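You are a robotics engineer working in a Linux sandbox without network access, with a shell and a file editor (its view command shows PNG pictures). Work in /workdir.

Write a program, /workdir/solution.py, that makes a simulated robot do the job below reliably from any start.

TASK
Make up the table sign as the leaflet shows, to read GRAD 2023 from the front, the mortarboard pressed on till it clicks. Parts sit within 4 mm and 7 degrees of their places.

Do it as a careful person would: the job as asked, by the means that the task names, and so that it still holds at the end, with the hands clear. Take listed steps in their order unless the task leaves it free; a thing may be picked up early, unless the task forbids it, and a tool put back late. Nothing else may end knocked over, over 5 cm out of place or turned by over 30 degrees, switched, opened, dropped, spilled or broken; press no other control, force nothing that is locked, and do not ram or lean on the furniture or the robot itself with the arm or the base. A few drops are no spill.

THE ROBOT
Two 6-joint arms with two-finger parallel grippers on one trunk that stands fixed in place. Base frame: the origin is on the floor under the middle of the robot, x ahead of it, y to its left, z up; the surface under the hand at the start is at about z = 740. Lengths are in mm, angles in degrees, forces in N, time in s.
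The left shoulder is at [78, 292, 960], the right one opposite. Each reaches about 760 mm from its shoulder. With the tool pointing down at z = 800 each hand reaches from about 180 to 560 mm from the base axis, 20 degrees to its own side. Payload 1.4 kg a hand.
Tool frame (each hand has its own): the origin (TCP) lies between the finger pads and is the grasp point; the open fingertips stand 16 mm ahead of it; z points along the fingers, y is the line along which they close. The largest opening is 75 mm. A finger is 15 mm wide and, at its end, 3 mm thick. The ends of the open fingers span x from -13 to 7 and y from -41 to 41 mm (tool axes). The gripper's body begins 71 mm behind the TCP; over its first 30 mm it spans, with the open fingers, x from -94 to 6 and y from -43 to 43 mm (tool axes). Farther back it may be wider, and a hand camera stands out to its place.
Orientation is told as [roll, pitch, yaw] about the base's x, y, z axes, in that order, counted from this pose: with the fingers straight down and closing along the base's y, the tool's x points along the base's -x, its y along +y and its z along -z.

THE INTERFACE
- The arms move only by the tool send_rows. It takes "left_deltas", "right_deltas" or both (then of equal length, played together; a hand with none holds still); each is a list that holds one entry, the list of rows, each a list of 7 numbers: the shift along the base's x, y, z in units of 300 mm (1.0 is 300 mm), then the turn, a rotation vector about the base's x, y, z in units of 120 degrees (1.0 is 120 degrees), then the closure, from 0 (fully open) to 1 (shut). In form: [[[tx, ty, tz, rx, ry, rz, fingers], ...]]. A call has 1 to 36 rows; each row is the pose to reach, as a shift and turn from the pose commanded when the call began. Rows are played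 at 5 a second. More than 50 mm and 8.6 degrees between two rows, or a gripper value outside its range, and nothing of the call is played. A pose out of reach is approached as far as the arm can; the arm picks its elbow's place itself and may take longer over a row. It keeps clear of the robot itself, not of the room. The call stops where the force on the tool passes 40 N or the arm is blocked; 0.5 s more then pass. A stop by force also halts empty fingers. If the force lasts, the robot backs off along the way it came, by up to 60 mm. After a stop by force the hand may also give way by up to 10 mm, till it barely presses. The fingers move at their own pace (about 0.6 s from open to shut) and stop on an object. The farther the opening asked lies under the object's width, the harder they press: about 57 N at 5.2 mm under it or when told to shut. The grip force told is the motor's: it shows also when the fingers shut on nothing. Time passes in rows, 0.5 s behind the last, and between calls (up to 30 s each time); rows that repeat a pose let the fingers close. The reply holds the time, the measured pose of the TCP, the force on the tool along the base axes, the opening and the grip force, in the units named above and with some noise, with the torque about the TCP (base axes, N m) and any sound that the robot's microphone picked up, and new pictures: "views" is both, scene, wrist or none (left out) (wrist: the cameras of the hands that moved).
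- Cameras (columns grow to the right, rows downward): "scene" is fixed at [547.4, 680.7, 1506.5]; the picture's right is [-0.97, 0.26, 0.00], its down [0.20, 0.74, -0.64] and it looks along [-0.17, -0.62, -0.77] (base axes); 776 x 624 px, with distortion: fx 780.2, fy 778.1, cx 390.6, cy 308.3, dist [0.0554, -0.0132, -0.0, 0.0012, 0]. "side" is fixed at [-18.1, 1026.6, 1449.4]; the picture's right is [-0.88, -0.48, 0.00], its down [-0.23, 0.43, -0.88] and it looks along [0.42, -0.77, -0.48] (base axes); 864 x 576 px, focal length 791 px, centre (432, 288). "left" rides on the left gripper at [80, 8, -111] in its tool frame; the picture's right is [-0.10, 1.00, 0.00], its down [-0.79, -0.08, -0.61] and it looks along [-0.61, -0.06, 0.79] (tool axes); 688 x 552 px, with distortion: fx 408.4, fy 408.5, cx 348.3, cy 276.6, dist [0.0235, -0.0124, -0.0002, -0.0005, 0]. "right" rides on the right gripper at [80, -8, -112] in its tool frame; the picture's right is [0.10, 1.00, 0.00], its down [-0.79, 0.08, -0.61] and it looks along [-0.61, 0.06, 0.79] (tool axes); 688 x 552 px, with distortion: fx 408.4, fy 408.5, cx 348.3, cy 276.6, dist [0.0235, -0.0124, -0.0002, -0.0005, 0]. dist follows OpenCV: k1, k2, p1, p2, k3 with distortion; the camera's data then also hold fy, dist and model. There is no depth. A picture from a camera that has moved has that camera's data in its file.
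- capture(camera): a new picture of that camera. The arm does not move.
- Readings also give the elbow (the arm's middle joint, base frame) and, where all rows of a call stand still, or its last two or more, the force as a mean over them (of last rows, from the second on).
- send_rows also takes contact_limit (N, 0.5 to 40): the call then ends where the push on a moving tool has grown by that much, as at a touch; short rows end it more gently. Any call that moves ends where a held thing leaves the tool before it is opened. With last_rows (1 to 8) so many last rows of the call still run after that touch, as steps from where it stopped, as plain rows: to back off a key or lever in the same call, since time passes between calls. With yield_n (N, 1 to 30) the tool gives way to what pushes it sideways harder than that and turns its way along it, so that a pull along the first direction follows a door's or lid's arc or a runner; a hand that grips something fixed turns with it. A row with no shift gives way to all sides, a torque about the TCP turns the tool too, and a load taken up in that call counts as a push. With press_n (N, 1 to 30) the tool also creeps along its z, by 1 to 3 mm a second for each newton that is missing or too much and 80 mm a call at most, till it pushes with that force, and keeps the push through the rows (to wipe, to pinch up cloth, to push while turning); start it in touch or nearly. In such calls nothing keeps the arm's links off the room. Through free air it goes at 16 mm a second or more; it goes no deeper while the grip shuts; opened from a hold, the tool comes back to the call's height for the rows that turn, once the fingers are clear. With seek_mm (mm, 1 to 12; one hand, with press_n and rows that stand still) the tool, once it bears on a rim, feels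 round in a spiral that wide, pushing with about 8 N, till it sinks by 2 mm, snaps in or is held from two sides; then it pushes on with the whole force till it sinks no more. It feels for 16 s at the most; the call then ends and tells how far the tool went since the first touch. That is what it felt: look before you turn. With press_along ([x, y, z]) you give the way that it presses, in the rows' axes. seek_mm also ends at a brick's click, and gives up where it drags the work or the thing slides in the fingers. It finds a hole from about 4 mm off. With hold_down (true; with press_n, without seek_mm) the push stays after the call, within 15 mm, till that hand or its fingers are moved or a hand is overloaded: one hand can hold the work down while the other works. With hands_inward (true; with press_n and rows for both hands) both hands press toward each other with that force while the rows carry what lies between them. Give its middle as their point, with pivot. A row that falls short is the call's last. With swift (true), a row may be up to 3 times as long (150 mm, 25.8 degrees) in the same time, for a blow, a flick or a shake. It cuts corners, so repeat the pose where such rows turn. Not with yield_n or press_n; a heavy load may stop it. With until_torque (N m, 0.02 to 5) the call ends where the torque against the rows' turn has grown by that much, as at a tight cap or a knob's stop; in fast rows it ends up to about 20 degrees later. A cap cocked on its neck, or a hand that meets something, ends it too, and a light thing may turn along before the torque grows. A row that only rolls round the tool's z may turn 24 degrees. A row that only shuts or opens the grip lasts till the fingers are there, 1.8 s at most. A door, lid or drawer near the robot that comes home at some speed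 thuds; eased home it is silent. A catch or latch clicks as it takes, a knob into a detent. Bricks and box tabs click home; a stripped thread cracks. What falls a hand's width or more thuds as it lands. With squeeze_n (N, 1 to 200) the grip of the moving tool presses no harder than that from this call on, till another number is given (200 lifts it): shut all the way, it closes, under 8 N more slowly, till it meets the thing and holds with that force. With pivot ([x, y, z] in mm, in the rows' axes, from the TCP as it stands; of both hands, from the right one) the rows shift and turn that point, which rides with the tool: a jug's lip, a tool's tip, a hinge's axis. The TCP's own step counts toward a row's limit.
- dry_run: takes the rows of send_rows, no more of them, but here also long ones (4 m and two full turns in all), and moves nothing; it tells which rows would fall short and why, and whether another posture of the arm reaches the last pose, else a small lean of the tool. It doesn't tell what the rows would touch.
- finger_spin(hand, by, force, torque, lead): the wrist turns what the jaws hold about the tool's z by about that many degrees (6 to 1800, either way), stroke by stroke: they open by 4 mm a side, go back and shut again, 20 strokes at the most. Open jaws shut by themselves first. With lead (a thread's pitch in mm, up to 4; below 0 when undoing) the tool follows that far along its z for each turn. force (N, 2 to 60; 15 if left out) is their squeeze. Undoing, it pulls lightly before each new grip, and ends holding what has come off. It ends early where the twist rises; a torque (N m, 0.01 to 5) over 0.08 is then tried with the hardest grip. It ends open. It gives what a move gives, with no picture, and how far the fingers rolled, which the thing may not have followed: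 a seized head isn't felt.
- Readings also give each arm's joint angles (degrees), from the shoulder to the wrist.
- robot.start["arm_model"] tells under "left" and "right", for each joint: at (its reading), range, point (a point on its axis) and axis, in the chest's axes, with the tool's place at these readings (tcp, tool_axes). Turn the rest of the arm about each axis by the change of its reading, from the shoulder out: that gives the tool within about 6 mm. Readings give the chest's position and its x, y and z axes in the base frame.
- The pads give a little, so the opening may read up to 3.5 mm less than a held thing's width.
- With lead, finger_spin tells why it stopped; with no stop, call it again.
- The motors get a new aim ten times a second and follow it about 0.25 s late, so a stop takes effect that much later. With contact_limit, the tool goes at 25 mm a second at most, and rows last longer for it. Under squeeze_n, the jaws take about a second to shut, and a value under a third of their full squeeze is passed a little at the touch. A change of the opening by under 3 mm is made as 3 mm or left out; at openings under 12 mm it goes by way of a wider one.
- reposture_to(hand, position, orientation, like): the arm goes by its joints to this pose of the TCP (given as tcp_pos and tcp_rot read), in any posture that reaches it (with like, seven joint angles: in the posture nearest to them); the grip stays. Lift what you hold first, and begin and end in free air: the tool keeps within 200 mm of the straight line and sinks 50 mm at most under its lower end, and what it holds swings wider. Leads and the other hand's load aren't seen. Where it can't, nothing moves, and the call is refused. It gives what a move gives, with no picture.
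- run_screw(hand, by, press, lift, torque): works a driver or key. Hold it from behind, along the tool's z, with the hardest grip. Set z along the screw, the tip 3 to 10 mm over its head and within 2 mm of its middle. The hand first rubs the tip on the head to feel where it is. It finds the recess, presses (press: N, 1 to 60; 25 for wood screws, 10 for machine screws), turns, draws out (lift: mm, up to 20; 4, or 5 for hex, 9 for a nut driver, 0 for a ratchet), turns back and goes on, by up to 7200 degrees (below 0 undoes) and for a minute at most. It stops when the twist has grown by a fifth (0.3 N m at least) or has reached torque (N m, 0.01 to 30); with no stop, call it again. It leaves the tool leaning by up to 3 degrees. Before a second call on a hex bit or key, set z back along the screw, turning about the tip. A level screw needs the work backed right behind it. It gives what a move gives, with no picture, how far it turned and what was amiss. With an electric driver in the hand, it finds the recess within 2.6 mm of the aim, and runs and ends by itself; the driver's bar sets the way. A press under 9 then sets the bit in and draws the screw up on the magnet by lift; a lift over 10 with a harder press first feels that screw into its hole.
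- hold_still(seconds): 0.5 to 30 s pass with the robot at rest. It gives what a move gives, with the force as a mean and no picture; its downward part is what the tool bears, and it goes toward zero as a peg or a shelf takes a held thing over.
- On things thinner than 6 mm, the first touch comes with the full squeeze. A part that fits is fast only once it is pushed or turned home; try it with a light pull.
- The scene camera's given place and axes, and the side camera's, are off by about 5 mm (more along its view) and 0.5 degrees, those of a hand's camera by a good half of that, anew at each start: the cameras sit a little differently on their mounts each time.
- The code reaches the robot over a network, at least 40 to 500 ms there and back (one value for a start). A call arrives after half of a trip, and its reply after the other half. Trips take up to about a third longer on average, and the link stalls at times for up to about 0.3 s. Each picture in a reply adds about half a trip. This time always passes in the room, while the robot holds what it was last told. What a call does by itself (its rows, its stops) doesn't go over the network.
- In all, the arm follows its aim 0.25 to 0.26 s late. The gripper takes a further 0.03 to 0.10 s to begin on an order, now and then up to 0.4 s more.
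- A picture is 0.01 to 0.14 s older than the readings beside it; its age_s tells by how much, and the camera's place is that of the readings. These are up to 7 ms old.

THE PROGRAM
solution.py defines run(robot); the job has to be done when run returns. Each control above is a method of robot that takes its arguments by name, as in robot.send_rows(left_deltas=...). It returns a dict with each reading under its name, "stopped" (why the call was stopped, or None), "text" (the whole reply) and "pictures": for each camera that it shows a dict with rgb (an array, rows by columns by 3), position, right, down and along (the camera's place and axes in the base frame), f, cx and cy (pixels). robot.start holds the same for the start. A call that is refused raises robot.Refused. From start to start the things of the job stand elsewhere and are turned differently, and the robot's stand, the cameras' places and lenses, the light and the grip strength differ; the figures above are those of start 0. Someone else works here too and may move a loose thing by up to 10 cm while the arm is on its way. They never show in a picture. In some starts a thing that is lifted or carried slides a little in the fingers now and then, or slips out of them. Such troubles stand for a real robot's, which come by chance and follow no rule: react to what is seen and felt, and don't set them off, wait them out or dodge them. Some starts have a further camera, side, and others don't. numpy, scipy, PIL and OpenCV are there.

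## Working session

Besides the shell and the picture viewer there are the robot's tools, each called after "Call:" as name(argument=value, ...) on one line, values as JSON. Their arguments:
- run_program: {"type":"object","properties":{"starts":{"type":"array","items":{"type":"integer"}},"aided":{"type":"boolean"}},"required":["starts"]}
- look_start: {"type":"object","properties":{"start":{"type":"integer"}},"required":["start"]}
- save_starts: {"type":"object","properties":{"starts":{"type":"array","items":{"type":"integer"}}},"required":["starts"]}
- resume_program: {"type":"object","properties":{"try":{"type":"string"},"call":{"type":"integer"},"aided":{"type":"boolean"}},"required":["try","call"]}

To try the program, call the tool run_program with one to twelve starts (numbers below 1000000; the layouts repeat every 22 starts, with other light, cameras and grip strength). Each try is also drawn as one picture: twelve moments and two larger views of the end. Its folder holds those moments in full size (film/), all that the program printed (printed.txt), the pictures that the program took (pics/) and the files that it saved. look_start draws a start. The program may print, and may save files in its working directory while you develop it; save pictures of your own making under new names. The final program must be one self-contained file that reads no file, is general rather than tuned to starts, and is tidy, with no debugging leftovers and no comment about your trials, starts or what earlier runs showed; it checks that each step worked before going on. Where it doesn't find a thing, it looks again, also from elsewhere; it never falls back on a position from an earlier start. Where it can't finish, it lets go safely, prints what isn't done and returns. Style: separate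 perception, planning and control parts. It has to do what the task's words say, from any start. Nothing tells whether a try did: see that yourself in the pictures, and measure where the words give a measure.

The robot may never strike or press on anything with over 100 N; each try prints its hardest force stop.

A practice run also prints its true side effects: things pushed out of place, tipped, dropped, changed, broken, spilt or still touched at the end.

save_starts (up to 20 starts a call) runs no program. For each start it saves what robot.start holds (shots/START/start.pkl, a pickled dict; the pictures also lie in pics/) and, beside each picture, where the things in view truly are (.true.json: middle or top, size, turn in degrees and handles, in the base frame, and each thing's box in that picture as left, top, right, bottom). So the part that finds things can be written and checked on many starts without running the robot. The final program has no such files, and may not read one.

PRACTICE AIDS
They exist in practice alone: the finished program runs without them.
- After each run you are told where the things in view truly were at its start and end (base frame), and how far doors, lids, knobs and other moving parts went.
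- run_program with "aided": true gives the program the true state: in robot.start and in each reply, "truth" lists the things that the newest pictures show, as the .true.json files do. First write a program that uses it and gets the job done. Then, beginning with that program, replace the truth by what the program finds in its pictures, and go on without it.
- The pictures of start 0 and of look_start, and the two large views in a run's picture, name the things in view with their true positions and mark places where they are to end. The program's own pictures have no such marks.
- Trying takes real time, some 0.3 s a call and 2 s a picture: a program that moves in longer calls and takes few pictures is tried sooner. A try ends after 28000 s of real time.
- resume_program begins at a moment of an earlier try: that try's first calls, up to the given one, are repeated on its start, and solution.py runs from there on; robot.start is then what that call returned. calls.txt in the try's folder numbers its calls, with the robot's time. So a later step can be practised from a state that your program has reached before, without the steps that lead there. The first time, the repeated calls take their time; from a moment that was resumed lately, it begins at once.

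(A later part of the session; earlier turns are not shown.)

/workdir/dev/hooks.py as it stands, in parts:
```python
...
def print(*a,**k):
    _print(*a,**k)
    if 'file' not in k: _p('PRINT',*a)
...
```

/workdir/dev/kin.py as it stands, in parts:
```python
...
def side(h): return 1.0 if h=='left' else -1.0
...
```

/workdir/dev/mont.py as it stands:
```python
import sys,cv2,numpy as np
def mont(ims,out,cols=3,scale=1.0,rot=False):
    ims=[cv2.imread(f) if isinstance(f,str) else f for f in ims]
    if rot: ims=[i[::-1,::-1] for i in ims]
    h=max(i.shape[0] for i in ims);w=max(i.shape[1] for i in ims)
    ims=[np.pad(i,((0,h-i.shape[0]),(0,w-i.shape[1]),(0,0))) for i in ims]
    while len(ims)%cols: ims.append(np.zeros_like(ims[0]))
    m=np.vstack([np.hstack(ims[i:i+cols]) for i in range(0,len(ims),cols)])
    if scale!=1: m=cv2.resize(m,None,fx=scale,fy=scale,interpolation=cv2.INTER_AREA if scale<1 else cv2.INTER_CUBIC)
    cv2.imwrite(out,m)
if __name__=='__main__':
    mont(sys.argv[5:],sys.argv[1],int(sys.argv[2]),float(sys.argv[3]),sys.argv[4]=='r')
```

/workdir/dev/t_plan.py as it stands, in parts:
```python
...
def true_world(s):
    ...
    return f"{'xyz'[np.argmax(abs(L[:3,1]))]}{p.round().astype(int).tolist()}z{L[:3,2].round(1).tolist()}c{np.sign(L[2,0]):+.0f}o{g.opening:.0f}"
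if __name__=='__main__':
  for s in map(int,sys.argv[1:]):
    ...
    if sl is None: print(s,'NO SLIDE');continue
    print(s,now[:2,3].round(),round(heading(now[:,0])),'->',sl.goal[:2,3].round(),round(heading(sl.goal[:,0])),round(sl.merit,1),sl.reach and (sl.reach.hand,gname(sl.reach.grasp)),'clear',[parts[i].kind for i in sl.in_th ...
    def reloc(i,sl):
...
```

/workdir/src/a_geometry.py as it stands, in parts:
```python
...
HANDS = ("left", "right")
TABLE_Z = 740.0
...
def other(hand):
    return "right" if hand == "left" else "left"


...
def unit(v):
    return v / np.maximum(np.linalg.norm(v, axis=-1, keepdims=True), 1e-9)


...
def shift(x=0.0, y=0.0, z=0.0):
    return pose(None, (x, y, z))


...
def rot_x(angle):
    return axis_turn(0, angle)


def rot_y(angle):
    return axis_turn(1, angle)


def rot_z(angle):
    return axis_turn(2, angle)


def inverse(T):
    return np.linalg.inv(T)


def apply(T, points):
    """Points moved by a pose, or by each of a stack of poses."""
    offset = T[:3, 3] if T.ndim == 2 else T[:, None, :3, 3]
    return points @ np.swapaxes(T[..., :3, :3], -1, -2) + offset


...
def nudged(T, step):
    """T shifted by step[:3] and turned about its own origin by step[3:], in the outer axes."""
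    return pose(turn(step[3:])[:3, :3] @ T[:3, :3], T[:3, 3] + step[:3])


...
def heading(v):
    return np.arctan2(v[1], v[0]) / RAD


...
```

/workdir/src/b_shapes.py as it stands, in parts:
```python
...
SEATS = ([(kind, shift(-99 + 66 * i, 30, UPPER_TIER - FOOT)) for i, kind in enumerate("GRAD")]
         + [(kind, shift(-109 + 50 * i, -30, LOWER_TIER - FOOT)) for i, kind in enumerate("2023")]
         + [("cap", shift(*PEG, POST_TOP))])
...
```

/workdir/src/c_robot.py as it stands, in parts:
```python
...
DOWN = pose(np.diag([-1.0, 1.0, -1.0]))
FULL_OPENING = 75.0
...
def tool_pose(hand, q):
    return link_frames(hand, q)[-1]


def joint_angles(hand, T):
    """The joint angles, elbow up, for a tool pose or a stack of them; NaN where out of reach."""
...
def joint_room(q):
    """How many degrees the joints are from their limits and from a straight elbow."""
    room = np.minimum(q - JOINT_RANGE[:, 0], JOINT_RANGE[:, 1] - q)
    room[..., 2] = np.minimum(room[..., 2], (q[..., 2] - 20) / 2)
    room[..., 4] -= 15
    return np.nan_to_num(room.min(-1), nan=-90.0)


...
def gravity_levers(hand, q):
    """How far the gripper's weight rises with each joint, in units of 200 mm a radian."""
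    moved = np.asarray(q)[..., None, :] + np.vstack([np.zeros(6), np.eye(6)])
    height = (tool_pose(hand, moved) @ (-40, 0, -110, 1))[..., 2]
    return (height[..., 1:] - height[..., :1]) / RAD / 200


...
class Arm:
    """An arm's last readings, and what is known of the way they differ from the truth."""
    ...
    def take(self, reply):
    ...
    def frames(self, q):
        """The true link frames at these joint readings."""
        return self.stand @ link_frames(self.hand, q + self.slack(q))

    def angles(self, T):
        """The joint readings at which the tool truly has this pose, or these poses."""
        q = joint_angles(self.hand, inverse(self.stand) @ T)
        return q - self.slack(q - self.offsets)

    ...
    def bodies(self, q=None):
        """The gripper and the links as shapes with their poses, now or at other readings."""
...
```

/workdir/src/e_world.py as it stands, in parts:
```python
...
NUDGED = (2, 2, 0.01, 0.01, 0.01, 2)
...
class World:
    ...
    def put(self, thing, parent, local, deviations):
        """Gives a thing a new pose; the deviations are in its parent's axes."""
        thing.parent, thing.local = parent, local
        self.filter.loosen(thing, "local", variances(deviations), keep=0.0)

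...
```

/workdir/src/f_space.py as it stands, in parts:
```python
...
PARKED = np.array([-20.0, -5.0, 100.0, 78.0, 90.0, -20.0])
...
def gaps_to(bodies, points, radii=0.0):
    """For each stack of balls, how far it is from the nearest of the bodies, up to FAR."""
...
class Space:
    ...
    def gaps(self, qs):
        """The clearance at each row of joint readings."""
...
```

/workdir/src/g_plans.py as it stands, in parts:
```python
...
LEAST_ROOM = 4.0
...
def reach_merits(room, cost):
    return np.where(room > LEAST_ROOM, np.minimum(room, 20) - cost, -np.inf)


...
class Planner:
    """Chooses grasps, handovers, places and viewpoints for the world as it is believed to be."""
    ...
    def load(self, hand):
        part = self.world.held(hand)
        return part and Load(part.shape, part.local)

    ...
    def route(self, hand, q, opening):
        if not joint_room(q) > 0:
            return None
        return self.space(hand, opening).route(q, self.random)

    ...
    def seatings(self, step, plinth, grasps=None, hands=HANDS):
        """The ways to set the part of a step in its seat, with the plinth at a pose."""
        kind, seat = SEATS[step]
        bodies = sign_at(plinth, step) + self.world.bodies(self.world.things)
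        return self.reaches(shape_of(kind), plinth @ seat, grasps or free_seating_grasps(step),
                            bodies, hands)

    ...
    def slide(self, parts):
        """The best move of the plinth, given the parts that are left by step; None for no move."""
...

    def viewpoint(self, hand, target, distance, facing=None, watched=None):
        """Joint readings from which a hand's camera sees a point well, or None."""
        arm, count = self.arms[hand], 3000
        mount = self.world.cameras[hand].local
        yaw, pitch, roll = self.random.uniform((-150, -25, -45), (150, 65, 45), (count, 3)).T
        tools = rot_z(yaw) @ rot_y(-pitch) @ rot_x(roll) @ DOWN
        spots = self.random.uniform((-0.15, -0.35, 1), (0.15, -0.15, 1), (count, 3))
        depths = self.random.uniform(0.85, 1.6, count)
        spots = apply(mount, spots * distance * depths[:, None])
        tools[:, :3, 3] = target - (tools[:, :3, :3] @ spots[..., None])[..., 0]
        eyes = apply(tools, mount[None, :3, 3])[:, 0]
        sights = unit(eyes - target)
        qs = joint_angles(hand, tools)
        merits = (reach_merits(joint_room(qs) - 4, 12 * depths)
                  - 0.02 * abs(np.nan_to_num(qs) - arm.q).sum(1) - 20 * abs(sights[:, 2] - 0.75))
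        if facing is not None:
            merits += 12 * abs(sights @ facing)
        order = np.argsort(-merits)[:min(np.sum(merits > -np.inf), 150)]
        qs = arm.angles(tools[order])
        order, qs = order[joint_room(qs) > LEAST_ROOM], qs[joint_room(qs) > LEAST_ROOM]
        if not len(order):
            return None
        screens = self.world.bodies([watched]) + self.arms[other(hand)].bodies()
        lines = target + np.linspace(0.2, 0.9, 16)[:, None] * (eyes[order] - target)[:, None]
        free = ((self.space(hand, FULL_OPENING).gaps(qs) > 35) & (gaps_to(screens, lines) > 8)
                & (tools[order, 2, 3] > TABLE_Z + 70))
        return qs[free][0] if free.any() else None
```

View /workdir/runs/009_start4/film.png

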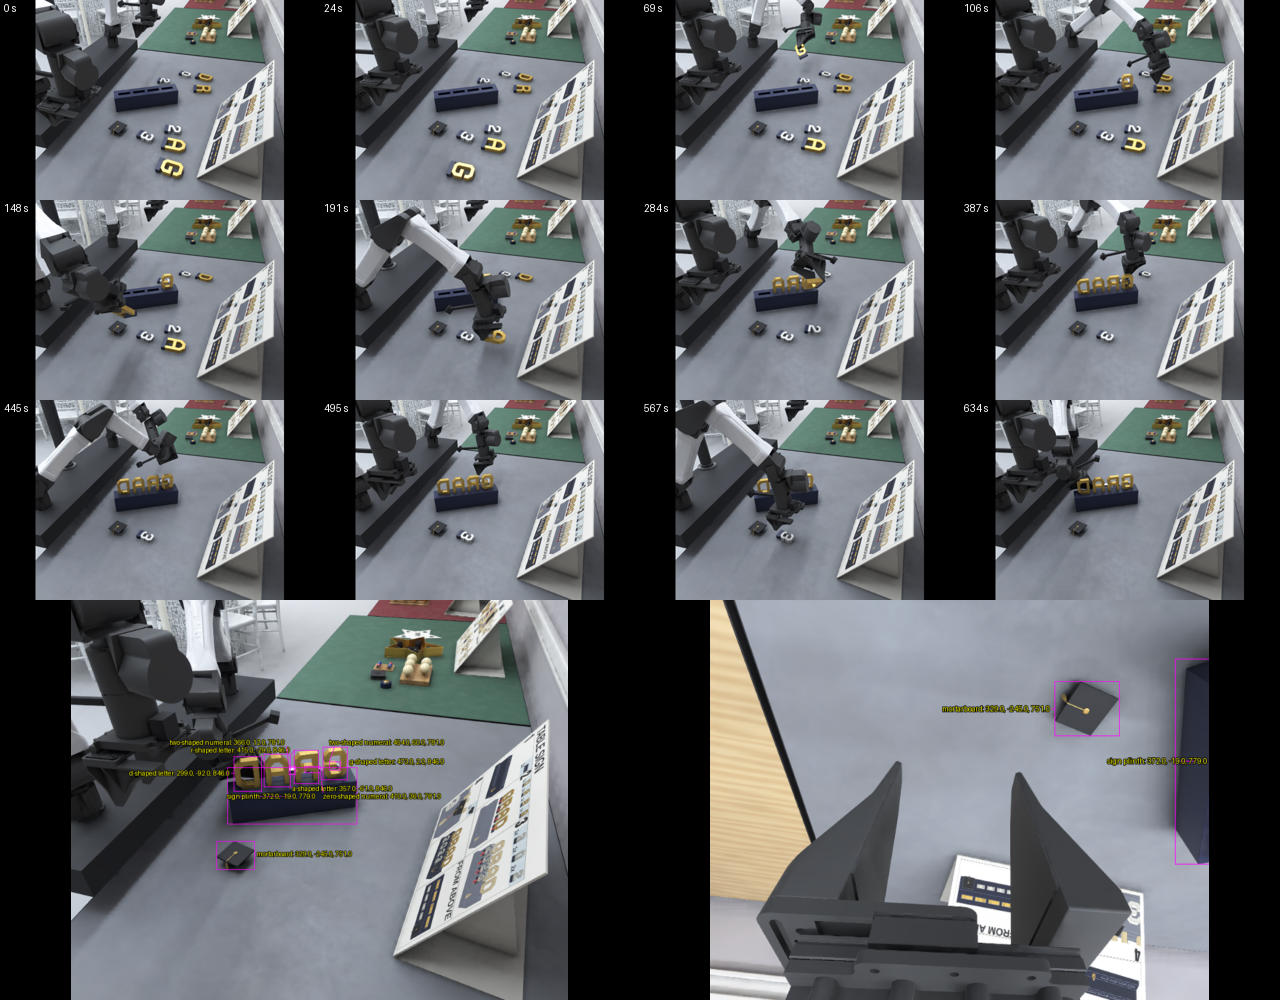

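```bash
cd /workdir/runs/009_start4; head -95 log.txt | cut -c1-190
```

```text
[0 0]    pic 1 scene    ('NEW', ['plinth', 'G', 'R', 'A', 'D', '2', '0', '2', '3'])  3.6s
[0 0]    pic 2 side pl:0.78 G:0.72 R:0.82 A:0.78 D:0.86 2:0.82 0:0.81 2:0.72 3:0.72     0.6s
[0 0]    pic 3 left pl:0.83 R:0.77 A:0.81 D:0.85 2:0.82 0:0.78 2:0.78     0.2s
[0 0]    pic 4 right G:0.74   ('NEW', ['cap'])  0.2s
[0 0] SURVEY
[2 9]    travel l [-20.  -5. 100.  78.  90. -20.] err [0.14, -0.28, 0.17, -0.17, 0.43, 0.08] [ 271.   392.3 1021.7]
[4 12]    travel r [-20.  -5. 100.  78.  90. -20.] err [0.02, -0.12, 0.02, 0.14, -0.18, 0.16] [ 272.5 -391.3 1014.1]
[5 12]    pic 5 scene pl:0.96 G:0.79 R:0.74 A:0.82 D:0.78 2:0.66 0:0.71 2:0.76 3:0.66 ca:0.67     0.2s
[6 12]    pic 6 side pl:0.78 G:0.75 R:0.81 A:0.75 D:0.85 2:0.79 0:0.81 3:0.75     0.2s
[7 12]    pic 7 left pl:0.89 D:0.91 2:0.86     0.1s
[8 12]    pic 8 right pl:0.93 G:0.78 A:0.70 ca:0.70     0.1s
[8 12] CLOSE_ON G right x[0, -4, 8]z[0.0, 0.94, 0.34]c-1o74 m98
[9 19]    travel r [-8. 43. 83. 31. 87. -4.] err [-0.07, -0.17, -0.07, -0.32, -0.23, -0.2] [ 535.4 -365.9  817.6]
[10 19]    pic 9 scene pl:0.84 R:0.74 D:0.80 2:0.68 0:0.68     0.7s
[11 19]    pic 10 right G*:0.87 A:0.83    G[ 481.6 -404.8  748. ]@-88 0.2s
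[11 19] PRINT Trying again: the G isn't where it was.
[11 19] SURVEY
[12 24]    travel r [-20.  -5. 100.  78.  90. -20.] err [-0.01, 0.01, -0.06, -0.13, 0.16, 0.13] [ 268.5 -392.1 1018.2]
[13 24]    pic 11 scene pl:0.96 G:0.79 R:0.74 A:0.80 D:0.80 2:0.67 0:0.71 2:0.76 3:0.69 ca:0.67     0.2s
[14 24]    pic 12 side pl:0.78 G:0.71 R:0.82 A:0.81 D:0.85 2:0.79 0:0.79 3:0.75     0.2s
[15 24]    pic 13 left pl:0.89 D:0.88 2:0.85     0.1s
[16 24]    pic 14 right pl:0.93 G:0.82 ca:0.68     0.1s
[16 24] CLOSE_ON G right x[0, -4, 8]z[0.0, 0.94, 0.34]c-1o74 m98
[17 30]    travel r [-17.  27. 109.  21.  83. -17.] err [-0.02, -0.25, 0.34, 0.04, -0.22, 0.13] [ 441.3 -405.4  815.7]
[18 30]    pic 15 scene pl:0.91 G:0.83 R:0.74 A:0.82 D:0.78 2:0.67 0:0.72 2:0.74     0.2s
[19 30]    pic 16 right G*:0.76 A:0.80 2:0.83 3:0.63    G[ 481.  -404.9  747.9]@-89 0.2s
[19 30]    confirm G True
[20 33]    glide r 35.8 err [-0.9  0.9 -0.6  0.1  0.  -0.1] F [-0.6 -0.1  1.6] w 75.0
[21 33]    pic 17 right G*:0.76 2:0.80    G[ 481.  -405.1  748. ]@-89 0.1s
[22 35]    glide r 20.0 err [-1.1  0.7 -1.  -0.   0.3 -0.1] F [-0.1  0.1  1.8] w 75.0
[23 36]    glide r 1.6 err [ 0.3  0.8 -0.7  0.  -0.1  0.2] F [ 0.3  0.5 -1.4] w 75.0
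[24 38]    grip r 52.0 51.1 True moved [ 0.1 -0.2  0.2 -0.1 -0.   0.3]
[25 40]    glide r 55.0 err [-3.2  0.8 -4.3  0.2  0.8 -0.1] F [-0.7 -0.2 -2.3] w 51.1
[26 40]    pic 18 right G*:0.74 A:0.82 2:0.83 3:0.61    Gheld[-2.6  0.1  2.2 -0.1 -0.6  0.6] 0.3s
[26 40] HAND_OVER G y[-3, 0, 70]z[-0.34, -0.0, -0.94]c+1o30 m47
[27 48]    travel r [ 55.  55.  71.  -4.  51. -55.] err [0.02, -0.15, -0.07, 0.33, 0.11, 0.43] [373.7 259.8 853.9]
[28 48]    pic 19 right G*:0.78    Gheld[-2.2  0.1  1.  -0.  -0.1  0.7] 0.1s
[29 51]    travel l [-34.  21. 105.  70.  42. -37.] err [0.02, 0.2, -0.0, -0.11, 0.21, -0.08] [322.9 350.1 919.4]
[30 51]    pic 20 left G*:0.78 pl:0.79 R:0.83 2:0.80 0:0.76    Gheld[-2.1  0.1  0.8  0.1  0.8  0.7] 0.2s
[31 51]    pic 21 right G*:0.78    Gheld[-1.8  0.1  0.4  0.1  0.2  0.7] 0.1s
[32 54]    glide l 20.5 err [0.2 2.1 0.4 0.2 0.1 0.3] F [1.  2.8 0.4] w 30.0
[33 54]    pic 22 left G*:0.76 pl:0.80 2:0.82 0:0.75    Gheld[-1.9  0.1  0.4  0.1  0.9  0.8] 0.2s
[34 56]    glide l 29.4 err [-0.5 -0.5 -0.1 -0.2 -0.   0.2] F [0.2 0.1 0.4] w 30.0
[35 58]    grip l 16.0 15.1 True moved [ 0.5 -0.9  0.3 -0.2 -0.   0.1]
[37 62]    glide r 50.0 err [-3.9  1.2 -7.  -0.5  0.6  0.4] F [ 2.2  2.5 -0.7] w 74.0
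[38 62]    pic 23 right G*:0.83    Gheld[-0.4  0.2  0.8 -0.8  0.1  0.1] 0.1s
[39 62]    pic 24 left G*:0.77 pl:0.81 D:0.81 2:0.83 0:0.81    Gheld[-1.3  1.5  1.4 -1.1 -0.2  0.1] 0.2s
[39 62] SEAT G 0
[40 69]    travel r [-20.  -5. 100.  78.  90. -20.] err [0.0, -1.03, 0.42, -0.05, -0.05, -0.13] [ 264.3 -391.6 1019.4]
[41 76]    travel l [  46.   47.   55.   72.  107. -104.] err [-0.09, 0.09, -0.17, -0.21, -0.22, -0.09] [468.2   0.3 927.2]
[42 76]    pic 25 left pl*:0.69 G*:0.82 2:0.82 2:0.88 3:0.71    Gseat[-0.9  1.8 45.4  0.8  0.5  0.1] 0.3s
[43 78]    glide l 25.4 err [-0.2 -0.5 -1.1  0.1  0.   0. ] F [ 0.1 -0.7  0.5] w 15.1
[44 78]    pic 26 left pl*:0.73 G*:0.76 2:0.83 2:0.87 3:0.70    Gseat[ 0.6  0.3 18.7 -0.   0.1 -0.1] 0.3s
[45 80]    glide l 1.4 err [-0.7 -0.4 -0.9  0.1  0.  -0.1] F [ 0.1 -0.6  0.7] w 15.1
[46 82]    glide l 1.2 err [-1.4 -0.5 -1.  -0.1  0.2  0.1] F [-1.2  1.1 -0.1] w 15.1
[47 83]    glide l 1.8 err [-1.1  0.2  0.9  0.2  0.1  0. ] F [-1.3  1.2  0.3] w 15.1
[48 84]    glide l 1.4 err [-0.6  0.2 -1.6  0.1  0.1  0. ] F [-0.2 -1.2  1.2] w 15.1
[49 86]    glide l 1.7 err [-1.3  0.9 -1.8  0.2  0.3  0.1] F [-3.1  3.3 -0.5] w 15.1
[50 88]    glide l 16.8 err [ 0.6 -0.2  2.3 -0.   0.1 -0. ] F [-0.3 -0.5  1.8] w 15.1
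[51 88]    pic 27 left pl*:0.68 G*:0.82 2:0.82 2:0.89 3:0.71    Gseat[-1.7  0.4  1.9 -0.   0.6  0.2] 0.3s
[53 92]    glide l 55.0 err [ 0.6  2.  -5.   0.5  0.2  0.1] F [-1.9  2.1 -0.8] w 30.1
[54 92]    pic 28 left pl*:0.66 G*:0.75 2:0.87 2:0.87 3:0.73    Gseat[-1.3 -2.3  1.  -1.8  0.9 -0.2] 0.4s
[54 92] SURVEY
[55 99]    travel l [-20.  -5. 100.  78.  90. -20.] err [0.12, -0.02, -0.21, 0.72, 0.07, 0.04] [ 264.9  391.  1021.5]
[56 99]    pic 29 scene pl:0.94 G:0.71 R:0.74 A:0.82 D:0.79 0:0.70 2:0.76 3:0.66 ca:0.69     0.2s
[57 99]    pic 30 side pl:0.78 R:0.82 A:0.83 D:0.85 2:0.80 0:0.80 3:0.73     0.2s
[58 99]    pic 31 left pl:0.89 2:0.86     0.1s
[59 99]    pic 32 right pl:0.91 ca:0.68     0.1s
[59 99] CLOSE_ON R left x[0, -5, 8]z[0.0, 0.87, 0.5]c-1o74 m111
[60 106]    travel l [ 19.  54.  66.  32. 101.  26.] err [-0.09, -0.07, -0.12, 0.09, -0.19, 0.05] [581.3 134.4 817. ]
[61 106]    pic 33 scene pl:0.94 G:0.72 R:0.74 A:0.82 D:0.79 0:0.69 2:0.76 3:0.66 ca:0.69     0.2s
[62 106]    pic 34 left R*:0.77 D:0.90    R[619.3 139.  748. ]@-81 0.1s
[62 106]    confirm R True
[63 109]    glide l 36.9 err [ 0.7  0.1  0.9 -0.4 -0.2  0. ] F [0.1 0.3 1.4] w 74.0
[64 109]    pic 35 left R*:0.74 D:0.85    R[619.4 139.  748. ]@-81 0.2s
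[65 111]    glide l 21.2 err [-0.2  0.2 -0.7  0.3 -0.4  0.1] F [ 0.3 -0.2  0.9] w 74.0
[66 113]    grip l 52.0 51.3 True moved [-0.5  0.4 -1.2  0.2  0.2 -0.2]
[67 115]    glide l 55.0 err [-3.7  1.2 -8.5  0.5  1.1  0. ] F [ 0.4 -0.7 -1.6] w 51.3
[68 115]    pic 36 left R*:0.72 D:0.89    Rheld[-1.1 -0.   1.3  0.5 -0.2 -0. ] 0.2s
[68 115] HAND_OVER R y[-2, 0, 69]z[-0.17, -0.0, -0.98]c-1o30 m53
[69 122]    travel l [ 52.  60.  80. -50.  54. -23.] err [0.06, -0.25, 0.13, 0.88, 0.47, -0.12] [ 406.2 -287.5  893.7]
[70 122]    pic 37 left R*:0.86    Rheld[-0.9  0.   0.7  0.4  0.   0. ] 0.1s
[71 125]    travel r [-32.   4. 106.  58.  43. -36.] err [-0.16, 0.26, 0.09, 0.34, -0.09, -0.24] [ 360.7 -364.8  980.4]
[72 125]    pic 38 right R*:0.79 A:0.79 2:0.80    Rheld[-0.8  0.   0.5  0.4 -0.1 -0. ] 0.1s
[73 125]    pic 39 left R*:0.83    Rheld[-0.7  0.   0.4  0.4 -0.   0. ] 0.1s
[74 128]    glide r 23.5 err [ 0.1 -1.9 -2.7 -0.1 -0.  -0.5] F [-0.4  0.3 -0.7] w 30.4
[75 129]    glide r 3.3 err [-0.5  0.7 -1.6  0.1  0.2 -0. ] F [-1.9  0.4 -1. ] w 30.4
[76 129]    pic 40 right R*:0.82 A:0.82 0:0.69 2:0.79    Rheld[-0.8  0.   0.1  0.5  0.1  0. ] 0.2s
[77 131]    glide r 27.4 err [-0.6  0.3 -1.6  0.2  0.3 -0.1] F [-1.1  0.   0.3] w 30.4
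[78 133]    glide r 1.7 err [-0.8  0.7 -0.7  0.1  0.2  0.3] F [ 0.8 -0.5 -1.7] w 30.4
[79 134]    glide r 1.3 err [ 0.7 -0.  -0.1 -0.2 -0.4  0.1] F [ 1.3 -2.1  0.4] w 30.4
[80 136]    grip r 16.0 15.1 True moved [-0.1  0.   0.4  0.1  0.1 -0.1]
[82 140]    glide l 50.0 err [-3.1 -1.8 -7.5  0.6  0.3 -0.4] F [ 2.3 -2.6 -2.3] w 74.2
[83 140]    pic 41 left R*:0.79    Rheld[ 0.3 -0.1 -0.7 -0.1 -0.   0.1] 0.1s
[84 140]    pic 42 right R*:0.83 A:0.81 2:0.80    Rheld[-0.2  0.1  0.2 -0.2 -0.1  0.2] 0.1s
```

```bash
cd /workdir/runs/009_start4; awk '/\] SEAT/{f=1} /\] SURVEY/{f=0} f' log.txt | grep -v 'travel . \[-20' | sed -E 's/ (G|R|A|D|2|0|3|ca):0\.[0-9]+//g' | cut -c1-150 | tail -n +14 | grep -v "^$" | awk 'NR<=22 || NR>=72'
```

```text
[54 92]    pic 28 left pl*:0.66 G*:0.75    Gseat[-1.3 -2.3  1.  -1.8  0.9 -0.2] 0.4s
[84 140] SEAT R 1
[86 152]    travel r [38. 39. 63. 65. 90.  9.] err [-0.05, -0.01, 0.05, 0.21, -0.01, 0.02] [408.5 -33.1 926.4]
[87 152]    pic 43 right pl*:0.78 R*:0.79    Rseat[ 1.6  1.6 44.4  0.1 -0.4 -0.2] 0.2s
[88 154]    glide r 24.5 err [ 0.9 -0.1  0.5 -0.2 -0.1 -0.1] F [ 0.4  0.  -0.1] w 15.1
[89 154]    pic 44 right pl*:0.79 R*:0.83    Rseat[-0.5  1.  20.5  0.3 -0.   0. ] 0.2s
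[90 156]    glide r 3.1 err [-1.  -0.4 -3.3 -0.2  0.2  0.1] F [ 3.3  1.5 -0.1] w 15.1
[91 157]    glide r 3.5 err [-0.5 -0.1 -1.4 -0.1  0.1  0.1] F [-1.1 -0.7  0.1] w 15.1
[92 159]    glide r 1.5 err [-0.2  0.5  1.   0.   0.  -0.1] F [-0.2 -0.4  0.5] w 15.1
[93 160]    glide r 1.2 err [ 0.2  0.5 -0.4  0.1 -0.1 -0.1] F [3.  2.3 0.7] w 15.1
[94 162]    glide r 0.6 err [ 0.   0.3 -0.   0.1  0.1  0.2] F [0.5 0.7 0.3] w 15.1
[95 164]    glide r 18.5 err [ 0.2 -0.5  1.4 -0.1  0.1  0.1] F [-0.4 -0.5  0.7] w 15.1
[96 164]    pic 45 right pl*:0.81 R*:0.81    Rseat[ 0.3  0.6  0.9 -0.  -0.   0. ] 0.2s
[98 168]    glide r 55.0 err [-0.6 -0.1 -3.2 -0.2  0.4  0.1] F [-2.1 -1.9 -1. ] w 30.1
[99 168]    pic 46 right pl*:0.79 R*:0.86    Rseat[ 0.   0.2  0.3 -0.2 -0.2  0.1] 0.2s
[127 215] SEAT A 2
[129 230]    travel l [ 62.  43.  63.  74. 108. -87.] err [0.05, -0.08, 0.3, 0.04, -0.31, 0.04] [348.3 -61.8 925.8]
[130 230]    pic 61 left pl*:0.67 A*:0.75    Aseat[ 2.2 -0.8 42.7  0.1  0.  -0.4] 0.5s
[131 233]    glide l 22.8 err [-2.  -1.7 -0.2 -0.3  0.2 -0.2] F [-0.5  0.3  0.9] w 15.4
[132 234]    glide l 2.6 err [-0.8  1.1 -4.3  0.5  0.5  0.1] F [-1.7  2.  -1.1] w 15.4
[133 236]    glide l 4.5 err [ 1.1 -1.6 -2.9 -0.2 -0.  -0.2] F [ 1.7 -3.4  0.3] w 15.4
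[134 237]    glide l 3.5 err [ 0.6  0.4 -1.2  0.1 -0.1 -0.1] F [ 1.2 -1.9 -0.6] w 15.4
[272 467]    glide r 2.8 err [-0.4 -0.8  1.5 -0.1  0.1 -0. ] F [-3.  -3.3 -0.1] w 15.4
[273 467]    pic 116 right pl*:0.84 0*:0.84    0seat[ 0.6  0.3 21.9 -0.3 -0.1 -0.1] 0.2s
[274 469]    glide r 4.5 err [ 0.2 -0.9 -2.2 -0.3 -0.1 -0.1] F [1.3 0.8 1.4] w 15.4
[275 471]    glide r 2.3 err [-0.6 -1.  -1.1 -0.3 -0.1  0.1] F [ 0.   0.2 -1.8] w 15.4
[276 472]    glide r 1.6 err [-0.9  0.9 -0.1  0.2  0.2  0.2] F [-1.4 -0.5 -0.9] w 15.4
[277 474]    glide r 1.3 err [-0.3  0.   0.8 -0.1 -0.   0. ] F [-2.1 -2.2 -0.3] w 15.4
[278 475]    glide r 0.9 err [ 0.2  0.8  0.1  0.1 -0.   0.2] F [-0.9 -0.6  0.9] w 15.4
[279 478]    glide r 18.6 err [-0.1 -0.3  2.8 -0.1 -0.1 -0.4] F [-2.   0.3  1. ] w 15.4
[280 478]    pic 117 right pl*:0.81 0*:0.91    0seat[ 0.7  0.5  1.8  0.   0.  -0.4] 0.2s
[282 482]    glide r 55.0 err [-0.7 -0.5 -4.2 -0.4  0.5  0. ] F [-0.5  0.6 -1.2] w 30.4
[283 482]    pic 118 right pl*:0.79 0*:0.85    0seat[0.2 0.2 1.5 0.1 0.4 0. ] 0.2s
[315 532] SEAT 2 6
[317 543]    travel r [45. 50. 63. 65. 88. 16.] err [-0.05, -0.21, 0.16, -0.16, 0.27, -0.13] [359.1   8.7 850.4]
[318 543]    pic 133 right pl*:0.75 2*:0.76    2seat[-1.6  1.7 46.2  0.2  0.6 -0. ] 0.4s
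[319 545]    glide r 26.2 err [-0.8 -0.7 -0.3 -0.2  0.1  0.1] F [-2.4 -0.8  0.2] w 15.4
[320 545]    pic 134 right pl*:0.72 2*:0.76    2seat[ 1.2  0.7 19.2  0.3 -0.3  0.1] 0.5s
[321 547]    glide r 2.0 err [-0.3 -0.2 -0.3 -0.2 -0.  -0. ] F [-0.5 -0.7 -0.3] w 15.4
[322 550]    glide r 18.2 err [-0.4  0.2  1.6  0.3 -0.2 -0. ] F [-1.2  0.5  2.9] w 15.4
[323 550]    pic 135 right pl*:0.79 2*:0.87    2seat[ 0.4  0.   1.6 -0.1  0.3 -0.2] 0.3s
[325 554]    glide r 55.0 err [-0.5 -1.1 -4.3 -0.4  0.4  0. ] F [ 0.1 -0.7 -1.1] w 30.4
[326 554]    pic 136 right pl*:0.78 2*:0.83    2seat[ 0.1  0.2  0.3  0.2 -0.   0.1] 0.2s
[354 598] SEAT 3 7
[356 613]    travel l [ 56.  33.  92.  55.  87. -94.] err [-0.08, 0.01, 0.04, -0.32, -0.2, 0.19] [314.8 -14.  849.9]
[357 613]    pic 151 left pl*:0.80 3*:0.69    3seat[-1.2  0.3 44.1  0.2  0.2  0. ] 0.3s
[358 615]    glide l 24.1 err [-0.4 -1.4 -0.5 -0.2  0.1 -0.1] F [ 0.5 -0.1  1.2] w 15.6
[359 617]    glide l 1.5 err [-1.2  1.1 -0.7  0.4  0.2  0.1] F [ 1.  -2.  -0.7] w 15.6
[360 618]    glide l 1.8 err [ 0.7 -2.2 -0.3 -0.4 -0.2 -0.2] F [-0.7 -0.9  0.3] w 15.6
[361 620]    glide l 2.4 err [ 0.5  0.1 -0.3  0.1 -0.2  0.1] F [ 1.1 -1.8  0.4] w 15.6
[362 620]    pic 152 left pl*:0.90 3*:0.67    3seat[  0.7   0.6  41.6  -1.3 -23.3  -0.4] 0.3s
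[363 623]    glide l 29.1 err [-1.9 -0.6 12.4  0.2 -0.6  0. ] F [-2.8  0.9  6.6] w 15.6
[364 625]    glide l 12.6 err [-1.9 -0.6 11.7  0.5 -0.8 -0.2] F [-4.1 -0.3  9.5] w 15.6
[365 626]    glide l 11.9 err [-2.  -0.7 11.5  0.6 -0.8 -0.5] F [-4.8  0.1  8.8] w 15.6
[366 628]    glide l 11.6 err [-2.1 -0.9 11.3  0.7 -1.  -0.7] F [-4.  -0.4  9.6] w 15.6
[367 629]    glide l 11.5 err [-2.1 -1.  11.4  0.8 -0.9 -0.7] F [-5.   0.4  8.6] w 15.6
[368 632]    glide l 30.0 err [-3.5 -1.3 26.9  1.7 -2.2 -1.4] F [-8.5 -0.4 16.1] w 15.4
[369 632]    pic 153 left pl*:0.74 3*:0.77    3seat[ 3.5 -0.2 29.5  0.1  3.4 -1. ] 0.5s
[370 634]    glide l 6.5 err [-3.3 -3.   7.9  0.6 -0.4 -0.9] F [-3.3 -2.3  4.2] w 15.4
[370 634] PRINT Trying again: the 3 didn't go into its seat.
[370 634] LAY_DOWN 3 7 
[370 634] PRINT Trying again: found no place for the 3.
[370 634] Traceback (most recent call last):
  File "solution.py", line 2368, in run
    try: _run(_Robot(robot))
         ~~~~^^^^^^^^^^^^^^^
  File "solution.py", line 2285, in run
    Job(robot).run()
    ~~~~~~~~~~~~~~^^
  File "solution.py", line 2314, in g
    r=f(self,*a,**k)
  File "solution.py", line 2074, in run
    self.rig.park(hand)
    ~~~~~~~~~~~~~^^^^^^
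  File "solution.py", line 1988, in park
    self.travel(hand, PARKED)
    ~~~~~~~~~~~^^^^^^^^^^^^^^
  File "solution.py", line 2314, in g
    r=f(self,*a,**k)
  File "solution.py", line 1978, in travel
    raise Trouble(f"no free route for the {hand} arm")
<run_path>.Trouble: no free route for the left arm
```

```bash
cd /workdir/runs/009_start4; python3 ../../dev/mont.py /tmp/m.png 2 0.85 n o151_left.jpg o152_left.jpg o153_left.jpg o025_left.jpg
```

```text
(no output)
```

View /tmp/m.png

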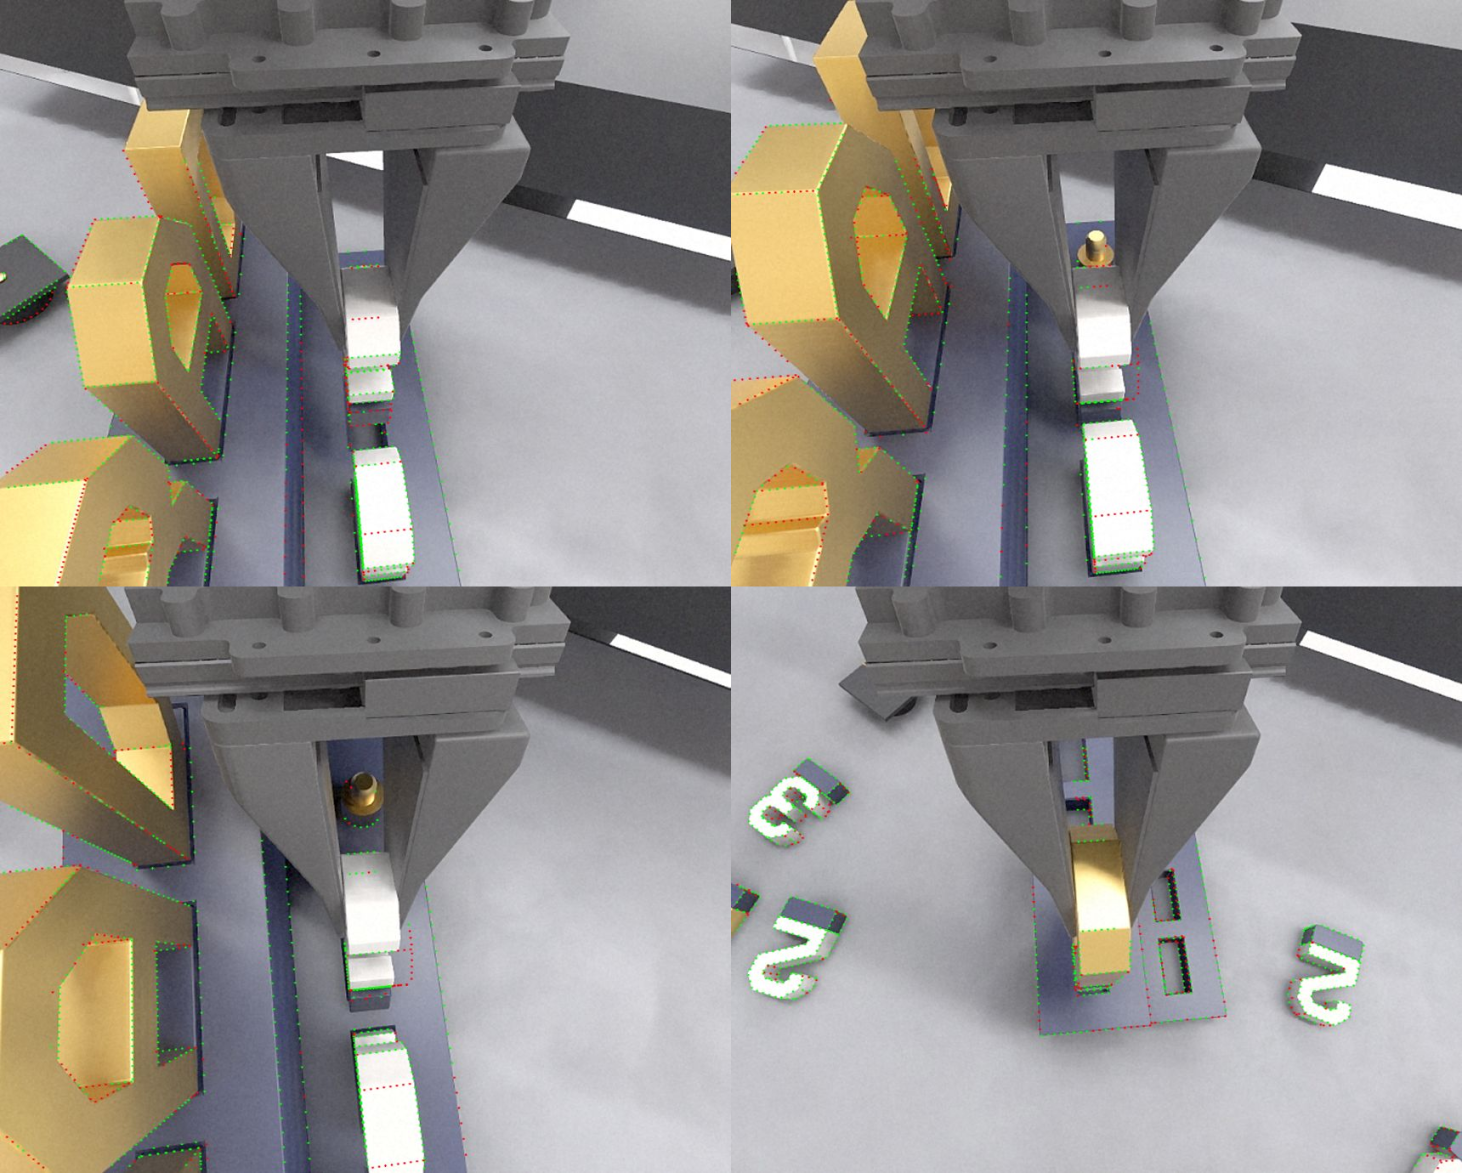

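```bash
cd /workdir; cat > dev/t_lag.py <<'EOF'
exec(open('/workdir/dev/lib.py').read())
rows=[]
for d in sys.argv[1:]:
    M=pickle.load(open(d+'/moves.pkl','rb'));arms={h:Arm(h) for h in HANDS};prev=None;exact={h:False for h in HANDS}
    for name,k,r,aims in M:
        before={h:a.q for h,a in arms.items()}
        for a in arms.values(): a.take(r)
        if name=='reposture_to': exact[k['hand']]=True;continue
        if name!='send_rows': continue
        h='left' if 'left_deltas' in k else 'right';R=np.array(k[h+'_deltas'][0])
        if r['stopped'] or 'press_n' in k: exact[h]=False
        if not exact[h] or before[h] is None or abs(R[:,:6]).max()<1e-9: continue
        qs=joint_angles(h,np.array([aims[h]]+[nudged(aims[h],np.r_[x[:3]*300,x[3:6]*120]) for x in R]))
        q=arms[h].q
        way=np.zeros(6)
        for a,b in zip(qs,qs[1:]): way=np.where(abs(b-a)>0.02,np.sign(b-a),way)
        rows.append((h=='left',len(R),*way,*(qs[-1]-q),*(q-before[h]),*gravity_levers(h,q),*(qs[-1]-qs[0]),r[h+'_width']))
A=np.array(rows);way,lag,mv,lev,dc=(A[:,2+6*i:8+6*i] for i in range(5))
for j in range(6):
  for s in (1,-1):
    for nm,lo,hi in (('tiny',0.03,0.5),('mid',0.5,8),('big',8,999)):
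        m=(way[:,j]==s)&(mv[:,j]*s>lo)&(mv[:,j]*s<hi)&(abs(lag).max(1)<2.2)
        if m.sum()<4: continue
        X_=np.c_[np.ones(m.sum()),abs(lev[m,j])];c=np.linalg.lstsq(X_,lag[m,j]*s,rcond=None)[0]
        print(f'j{j+1} {s:+d} {nm:4s} n{m.sum():3d} lag {np.mean(lag[m,j]*s):.2f}±{np.std(lag[m,j]):.2f}  fit {c[0]:.2f}+{c[1]:.2f}*lev ±{np.std(X_@c-lag[m,j]*s):.2f} lev {abs(lev[m,j]).mean():.2f}',end=' |')
    print()
  m=(abs(mv[:,j])<0.03)&(abs(dc[:,j])>0.02)&(abs(lag).max(1)<2.2);print('   stuck lags',np.sort(lag[m,j]).round(1)[::max(1,m.sum()//16)])
EOF
python3 dev/t_lag.py runs/009_start4
```

```text
j1 +1 tiny n 31 lag 0.16±0.10  fit 0.16+0.00*lev ±0.10 lev 0.00 |j1 +1 mid  n 21 lag 0.16±0.08  fit 0.16+0.00*lev ±0.08 lev 0.00 |j1 +1 big  n 22 lag 0.17±0.06  fit 0.17+0.00*lev ±0.06 lev 0.00 |
j1 -1 tiny n 45 lag 0.09±0.07  fit 0.09+0.00*lev ±0.07 lev 0.00 |j1 -1 mid  n  9 lag 0.23±0.12  fit 0.23+0.00*lev ±0.12 lev 0.00 |j1 -1 big  n 21 lag 0.22±0.12  fit 0.22+0.00*lev ±0.12 lev 0.00 |
   stuck lags [-0.3 -0.2 -0.2 -0.2 -0.2  0.4]
j2 +1 tiny n 15 lag 0.53±0.14  fit 0.32+0.10*lev ±0.14 lev 2.08 |j2 +1 mid  n 46 lag 0.63±0.20  fit 0.04+0.28*lev ±0.18 lev 2.15 |j2 +1 big  n 26 lag 0.58±0.19  fit -0.04+0.29*lev ±0.13 lev 2.10 |
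j2 -1 tiny n 23 lag 0.62±0.15  fit 0.59+0.01*lev ±0.15 lev 2.08 |j2 -1 mid  n 18 lag 0.94±0.25  fit -0.23+0.56*lev ±0.16 lev 2.09 |j2 -1 big  n 26 lag 0.63±0.31  fit -0.05+0.45*lev ±0.16 lev 1.52 |
   stuck lags [-1.2 -0.8 -0.6 -0.6  0.7  0.8]
j3 +1 tiny n 11 lag 0.26±0.18  fit 0.73+-0.37*lev ±0.17 lev 1.29 |j3 +1 mid  n 57 lag 0.27±0.27  fit 0.55+-0.23*lev ±0.26 lev 1.22 |j3 +1 big  n 23 lag 0.28±0.16  fit -0.00+0.20*lev ±0.15 lev 1.42 |
j3 -1 tiny n 19 lag 0.42±0.13  fit 0.17+0.20*lev ±0.13 lev 1.26 |j3 -1 mid  n 26 lag 0.42±0.25  fit -0.60+0.73*lev ±0.23 lev 1.40 |j3 -1 big  n 20 lag 0.51±0.32  fit 0.68+-0.12*lev ±0.32 lev 1.37 |
   stuck lags [-0.8 -0.6 -0.6 -0.5 -0.5 -0.4 -0.3  0.3  0.4]
j4 +1 tiny n 26 lag 0.33±0.18  fit 0.26+0.50*lev ±0.16 lev 0.14 |j4 +1 mid  n  9 lag 0.12±0.24  fit -0.02+0.96*lev ±0.20 lev 0.15 |j4 +1 big  n 32 lag 0.30±0.20  fit 0.36+-0.55*lev ±0.19 lev 0.10 |
j4 -1 tiny n 13 lag 0.24±0.18  fit 0.21+0.34*lev ±0.18 lev 0.09 |j4 -1 mid  n 57 lag 0.26±0.31  fit 0.27+-0.06*lev ±0.31 lev 0.15 |j4 -1 big  n 30 lag 0.38±0.32  fit 0.10+0.94*lev ±0.26 lev 0.30 |
   stuck lags [0.2 0.8]
j5 +1 tiny n 31 lag 0.30±0.18  fit 0.23+1.88*lev ±0.15 lev 0.04 |j5 +1 mid  n 17 lag 0.14±0.16  fit 0.10+0.64*lev ±0.16 lev 0.06 |j5 +1 big  n 16 lag 0.37±0.16  fit 0.31+2.63*lev ±0.13 lev 0.02 |
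j5 -1 tiny n 40 lag 0.26±0.16  fit 0.24+0.52*lev ±0.16 lev 0.03 |j5 -1 mid  n 25 lag 0.37±0.23  fit 0.20+2.26*lev ±0.16 lev 0.08 |j5 -1 big  n 14 lag 0.52±0.18  fit 0.48+0.32*lev ±0.18 lev 0.10 |
   stuck lags [-0.4 -0.3  0.4  0.4  0.7]
j6 +1 tiny n 32 lag 0.22±0.12  fit 0.19+11.86*lev ±0.11 lev 0.00 |j6 +1 mid  n 21 lag 0.11±0.15  fit 0.03+7.93*lev ±0.15 lev 0.01 |j6 +1 big  n 20 lag 0.26±0.17  fit 0.26+1.42*lev ±0.17 lev 0.00 |
j6 -1 tiny n 41 lag 0.22±0.13  fit 0.23+-3.26*lev ±0.13 lev 0.00 |j6 -1 mid  n  9 lag 0.26±0.22  fit 0.07+28.39*lev ±0.17 lev 0.01 |j6 -1 big  n 21 lag 0.30±0.19  fit 0.28+3.42*lev ±0.19 lev 0.01 |
   stuck lags [-0.4 -0.3 -0.3  0.3]
```

```bash
cd /workdir; python3 - <<'EOF'
p='/workdir/src/g_plans.py';s=open(p).read()
a=s.index('    def viewpoint(')
s=s[:a]+'''    def viewpoints(self, hand, target, distance, facing=None, watched=None):
        """Joint readings, best first, from which a hand's camera sees a point well.

        With facing, the point lies on a flat thing with that normal, to be seen from either side.
        """
        arm, count = self.arms[hand], 6000
        mount = self.world.cameras[hand].local
        yaw, pitch, roll = self.random.uniform((-150, -30, -50), (150, 65, 50), (count, 3)).T
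        tools = rot_z(yaw) @ rot_y(-pitch) @ rot_x(roll) @ DOWN
        spots = self.random.uniform((-0.3, -0.4, 1), (0.3, -0.18, 1), (count, 3))
        depths = self.random.uniform(0.9, 1.9, count)
        spots = apply(mount, spots * distance * depths[:, None])
        tools[:, :3, 3] = target - (tools[:, :3, :3] @ spots[..., None])[..., 0]
        eyes = apply(tools, mount[None, :3, 3])[:, 0]
        sights = unit(eyes - target)
        qs = joint_angles(hand, tools)
        merits = (reach_merits(joint_room(qs) - 4, 12 * depths)
                  - 0.02 * abs(np.nan_to_num(qs) - arm.q).sum(1))
        if facing is None:
            merits += 20 * np.minimum(sights[:, 2], 0.85)
        else:
            merits += 30 * np.minimum(abs(sights @ facing), 0.75) - 20 * abs(sights[:, 2] - 0.5)
        merits[tools[:, 2, 3] < TABLE_Z + 80] = -np.inf
        order = np.argsort(-merits)[:np.sum(merits > -np.inf)]
        screens = self.world.bodies([watched]) + self.arms[other(hand)].bodies()
        lines = target + np.linspace(0.15, 0.9, 16)[:, None] * (eyes[order] - target)[:, None]
        order = order[gaps_to(screens, lines) > 10]
        space = self.space(hand, FULL_OPENING)
        for first in range(0, len(order), 50):
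            qs = arm.angles(tools[order[first:first + 50]])
            qs = qs[joint_room(qs) > LEAST_ROOM]
            yield from qs[space.gaps(qs) > 32] if len(qs) else ()
'''
open(p,'w').write(s)
EOF
cat > dev/t_view.py <<'EOF'
exec(open('/workdir/dev/t_plan.py').read().split("if __name__")[0])
for s in map(int,sys.argv[1:]):
    w=true_world(s);pl=Planner(w);parts=dict(enumerate(w.parts));sl=pl.slide(parts);w.put(w.plinth,None,sl.goal,NUDGED);msg=''
    for i,p in parts.items():
        se=pl.seatings(i,sl.goal)
        for h in HANDS:
            r=next((r for r in se if r.hand==h),None)
            if r is None: continue
            for a in w.arms.values(): a.q=PARKED;a.read=tool_pose(a.hand,a.q)
            a=w.arms[h];a.q=a.angles(sl.goal@shift(z=30)@SEATS[i][1]@r.grasp.local);a.read=tool_pose(h,a.q);a.opening=16
            w.put(p,a,inverse(r.grasp.local),NUDGED);t0=time.time()
            tg=apply(sl.goal@SEATS[i][1],(30+15)*Z)
            q=next(pl.viewpoints(other(h),tg,190,sl.goal[:3,1],p),None)
            if q is None: msg+=f' {p.kind}{h[0]}:NONE'
            else:
                e=(w.arms[other(h)].frames(q)[-1]@w.cameras[other(h)].local)[:3,3]-tg;rt=pl.route(other(h),q,75)
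                msg+=f' {p.kind}{h[0]}:{np.linalg.norm(e):.0f}/{unit(e)@sl.goal[:3,1]:.1f}'+('' if rt is not None else 'NOROUTE')
        w.put(p,w.plinth,SEATS[i][1],NUDGED)
    print(s,round(heading(sl.goal[:,0])),msg,f'{time.time()-t0:.1f}')
EOF
python3 dev/t_view.py 0 1 2 3 4 8 13 16
```

```text
0 27  Gl:325/-0.8 Gr:316/0.8 Rl:305/-0.7 Rr:278/0.9 Al:309/-0.8 Ar:318/0.9 Dl:323/-0.8 Dr:284/0.8 2l:305/-0.8 2r:NONE 0l:315/-0.8 0r:NONE 2l:289/-0.9 2r:NONE 3l:324/-0.8 3r:NONE capl:318/-0.8 capr:316/0.9 0.1
1 180  Gl:291/0.8 Gr:301/-0.8 Rl:309/0.8 Rr:333/-0.8 Al:305/0.8 Ar:303/-0.8 Dl:281/0.9 Dr:295/-0.9 2l:NONE 2r:279/-0.8 0l:NONE 0r:279/-0.9 2l:NONE 2r:283/-0.8 3l:NONE 3r:268/-0.9 capl:300/0.9 capr:338/-0.9 0.1
2 -89  Gl:389/-0.7 Gr:316/-0.4 Rl:332/-0.5 Rr:357/-0.8 Al:325/-0.5 Ar:321/-0.5 Dl:244/-0.6 Dr:344/-0.4 2l:387/-0.2 2r:330/-0.2 0l:357/-0.3 0r:366/-0.2 2l:349/-0.2 2r:360/-0.1 3l:343/-0.3 3r:366/-0.2 capl:342/-0.3 0.1
3 128  Gl:314/0.8 Gr:310/-0.9 Rl:309/0.8 Rr:316/-0.8 Al:323/0.7 Ar:318/-0.7 Dl:328/0.5 Dr:316/-0.8 2l:368/0.6 2r:368/-0.6 0l:350/0.3 0r:347/-0.7 2l:NONE 2r:335/-0.8 3l:NONE 3r:308/-0.8 capl:359/0.5 capr:375/-0.7 0.1
4 -152  Gl:342/0.8 Gr:301/-0.9 Rl:307/0.7 Rr:333/-0.9 Al:309/0.8 Ar:303/-0.8 Dl:306/0.8 Dr:332/-0.8 2l:NONE 2r:298/-0.9 0l:369/0.2 0r:293/-0.9 2l:NONE 2r:318/-0.8 3l:NONE 3r:304/-0.9 capl:297/0.8 capr:311/-0.7 0.1
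8 -42  Gl:339/-0.8 Rl:309/-0.8 Al:300/-0.8 Dl:283/-0.8 2l:314/-0.7 2r:NONE 0l:320/-0.8 0r:325/0.3 2l:318/-0.8 2r:NONE 3l:302/-0.8 3r:360/-0.2 capl:304/-0.9 capr:318/0.4 0.1
13 73  Gl:362/-0.5 Gr:330/0.5 Rl:315/-0.7 Rr:348/0.7 Al:361/-0.5 Ar:362/0.7 Dl:367/-0.5 Dr:331/0.7 2l:343/-0.5 2r:368/0.1 0l:372/-0.5 0r:341/0.2 2l:352/-0.5 2r:361/0.3 3l:360/-0.6 3r:313/0.3 capl:297/-0.4 0.1
16 113  Gl:238/0.8 Gr:310/-0.7 Rl:307/0.6 Rr:347/-0.7 Al:314/0.5 Ar:334/-0.7 Dl:332/0.5 Dr:316/-0.6 2l:364/0.6 2r:349/-0.6 0l:361/0.4 0r:357/-0.6 2l:337/0.3 2r:349/-0.7 3l:NONE 3r:321/-0.4 capl:343/0.6 capr:363/-0.5 0.2
```

```bash
cd /workdir/runs/009_start4; python3 - <<'EOF'
import cv2,numpy as np
a=cv2.imread('o025_left.jpg')[270:560,340:620];b=cv2.imread('o028_left.jpg')[200:560,320:640]
cv2.imwrite('/tmp/m.png',np.hstack([cv2.resize(a,None,fx=2.48,fy=720/290,interpolation=cv2.INTER_CUBIC),cv2.resize(b,None,fx=2,fy=2,interpolation=cv2.INTER_CUBIC)]))
EOF
```

```text
(no output)
```

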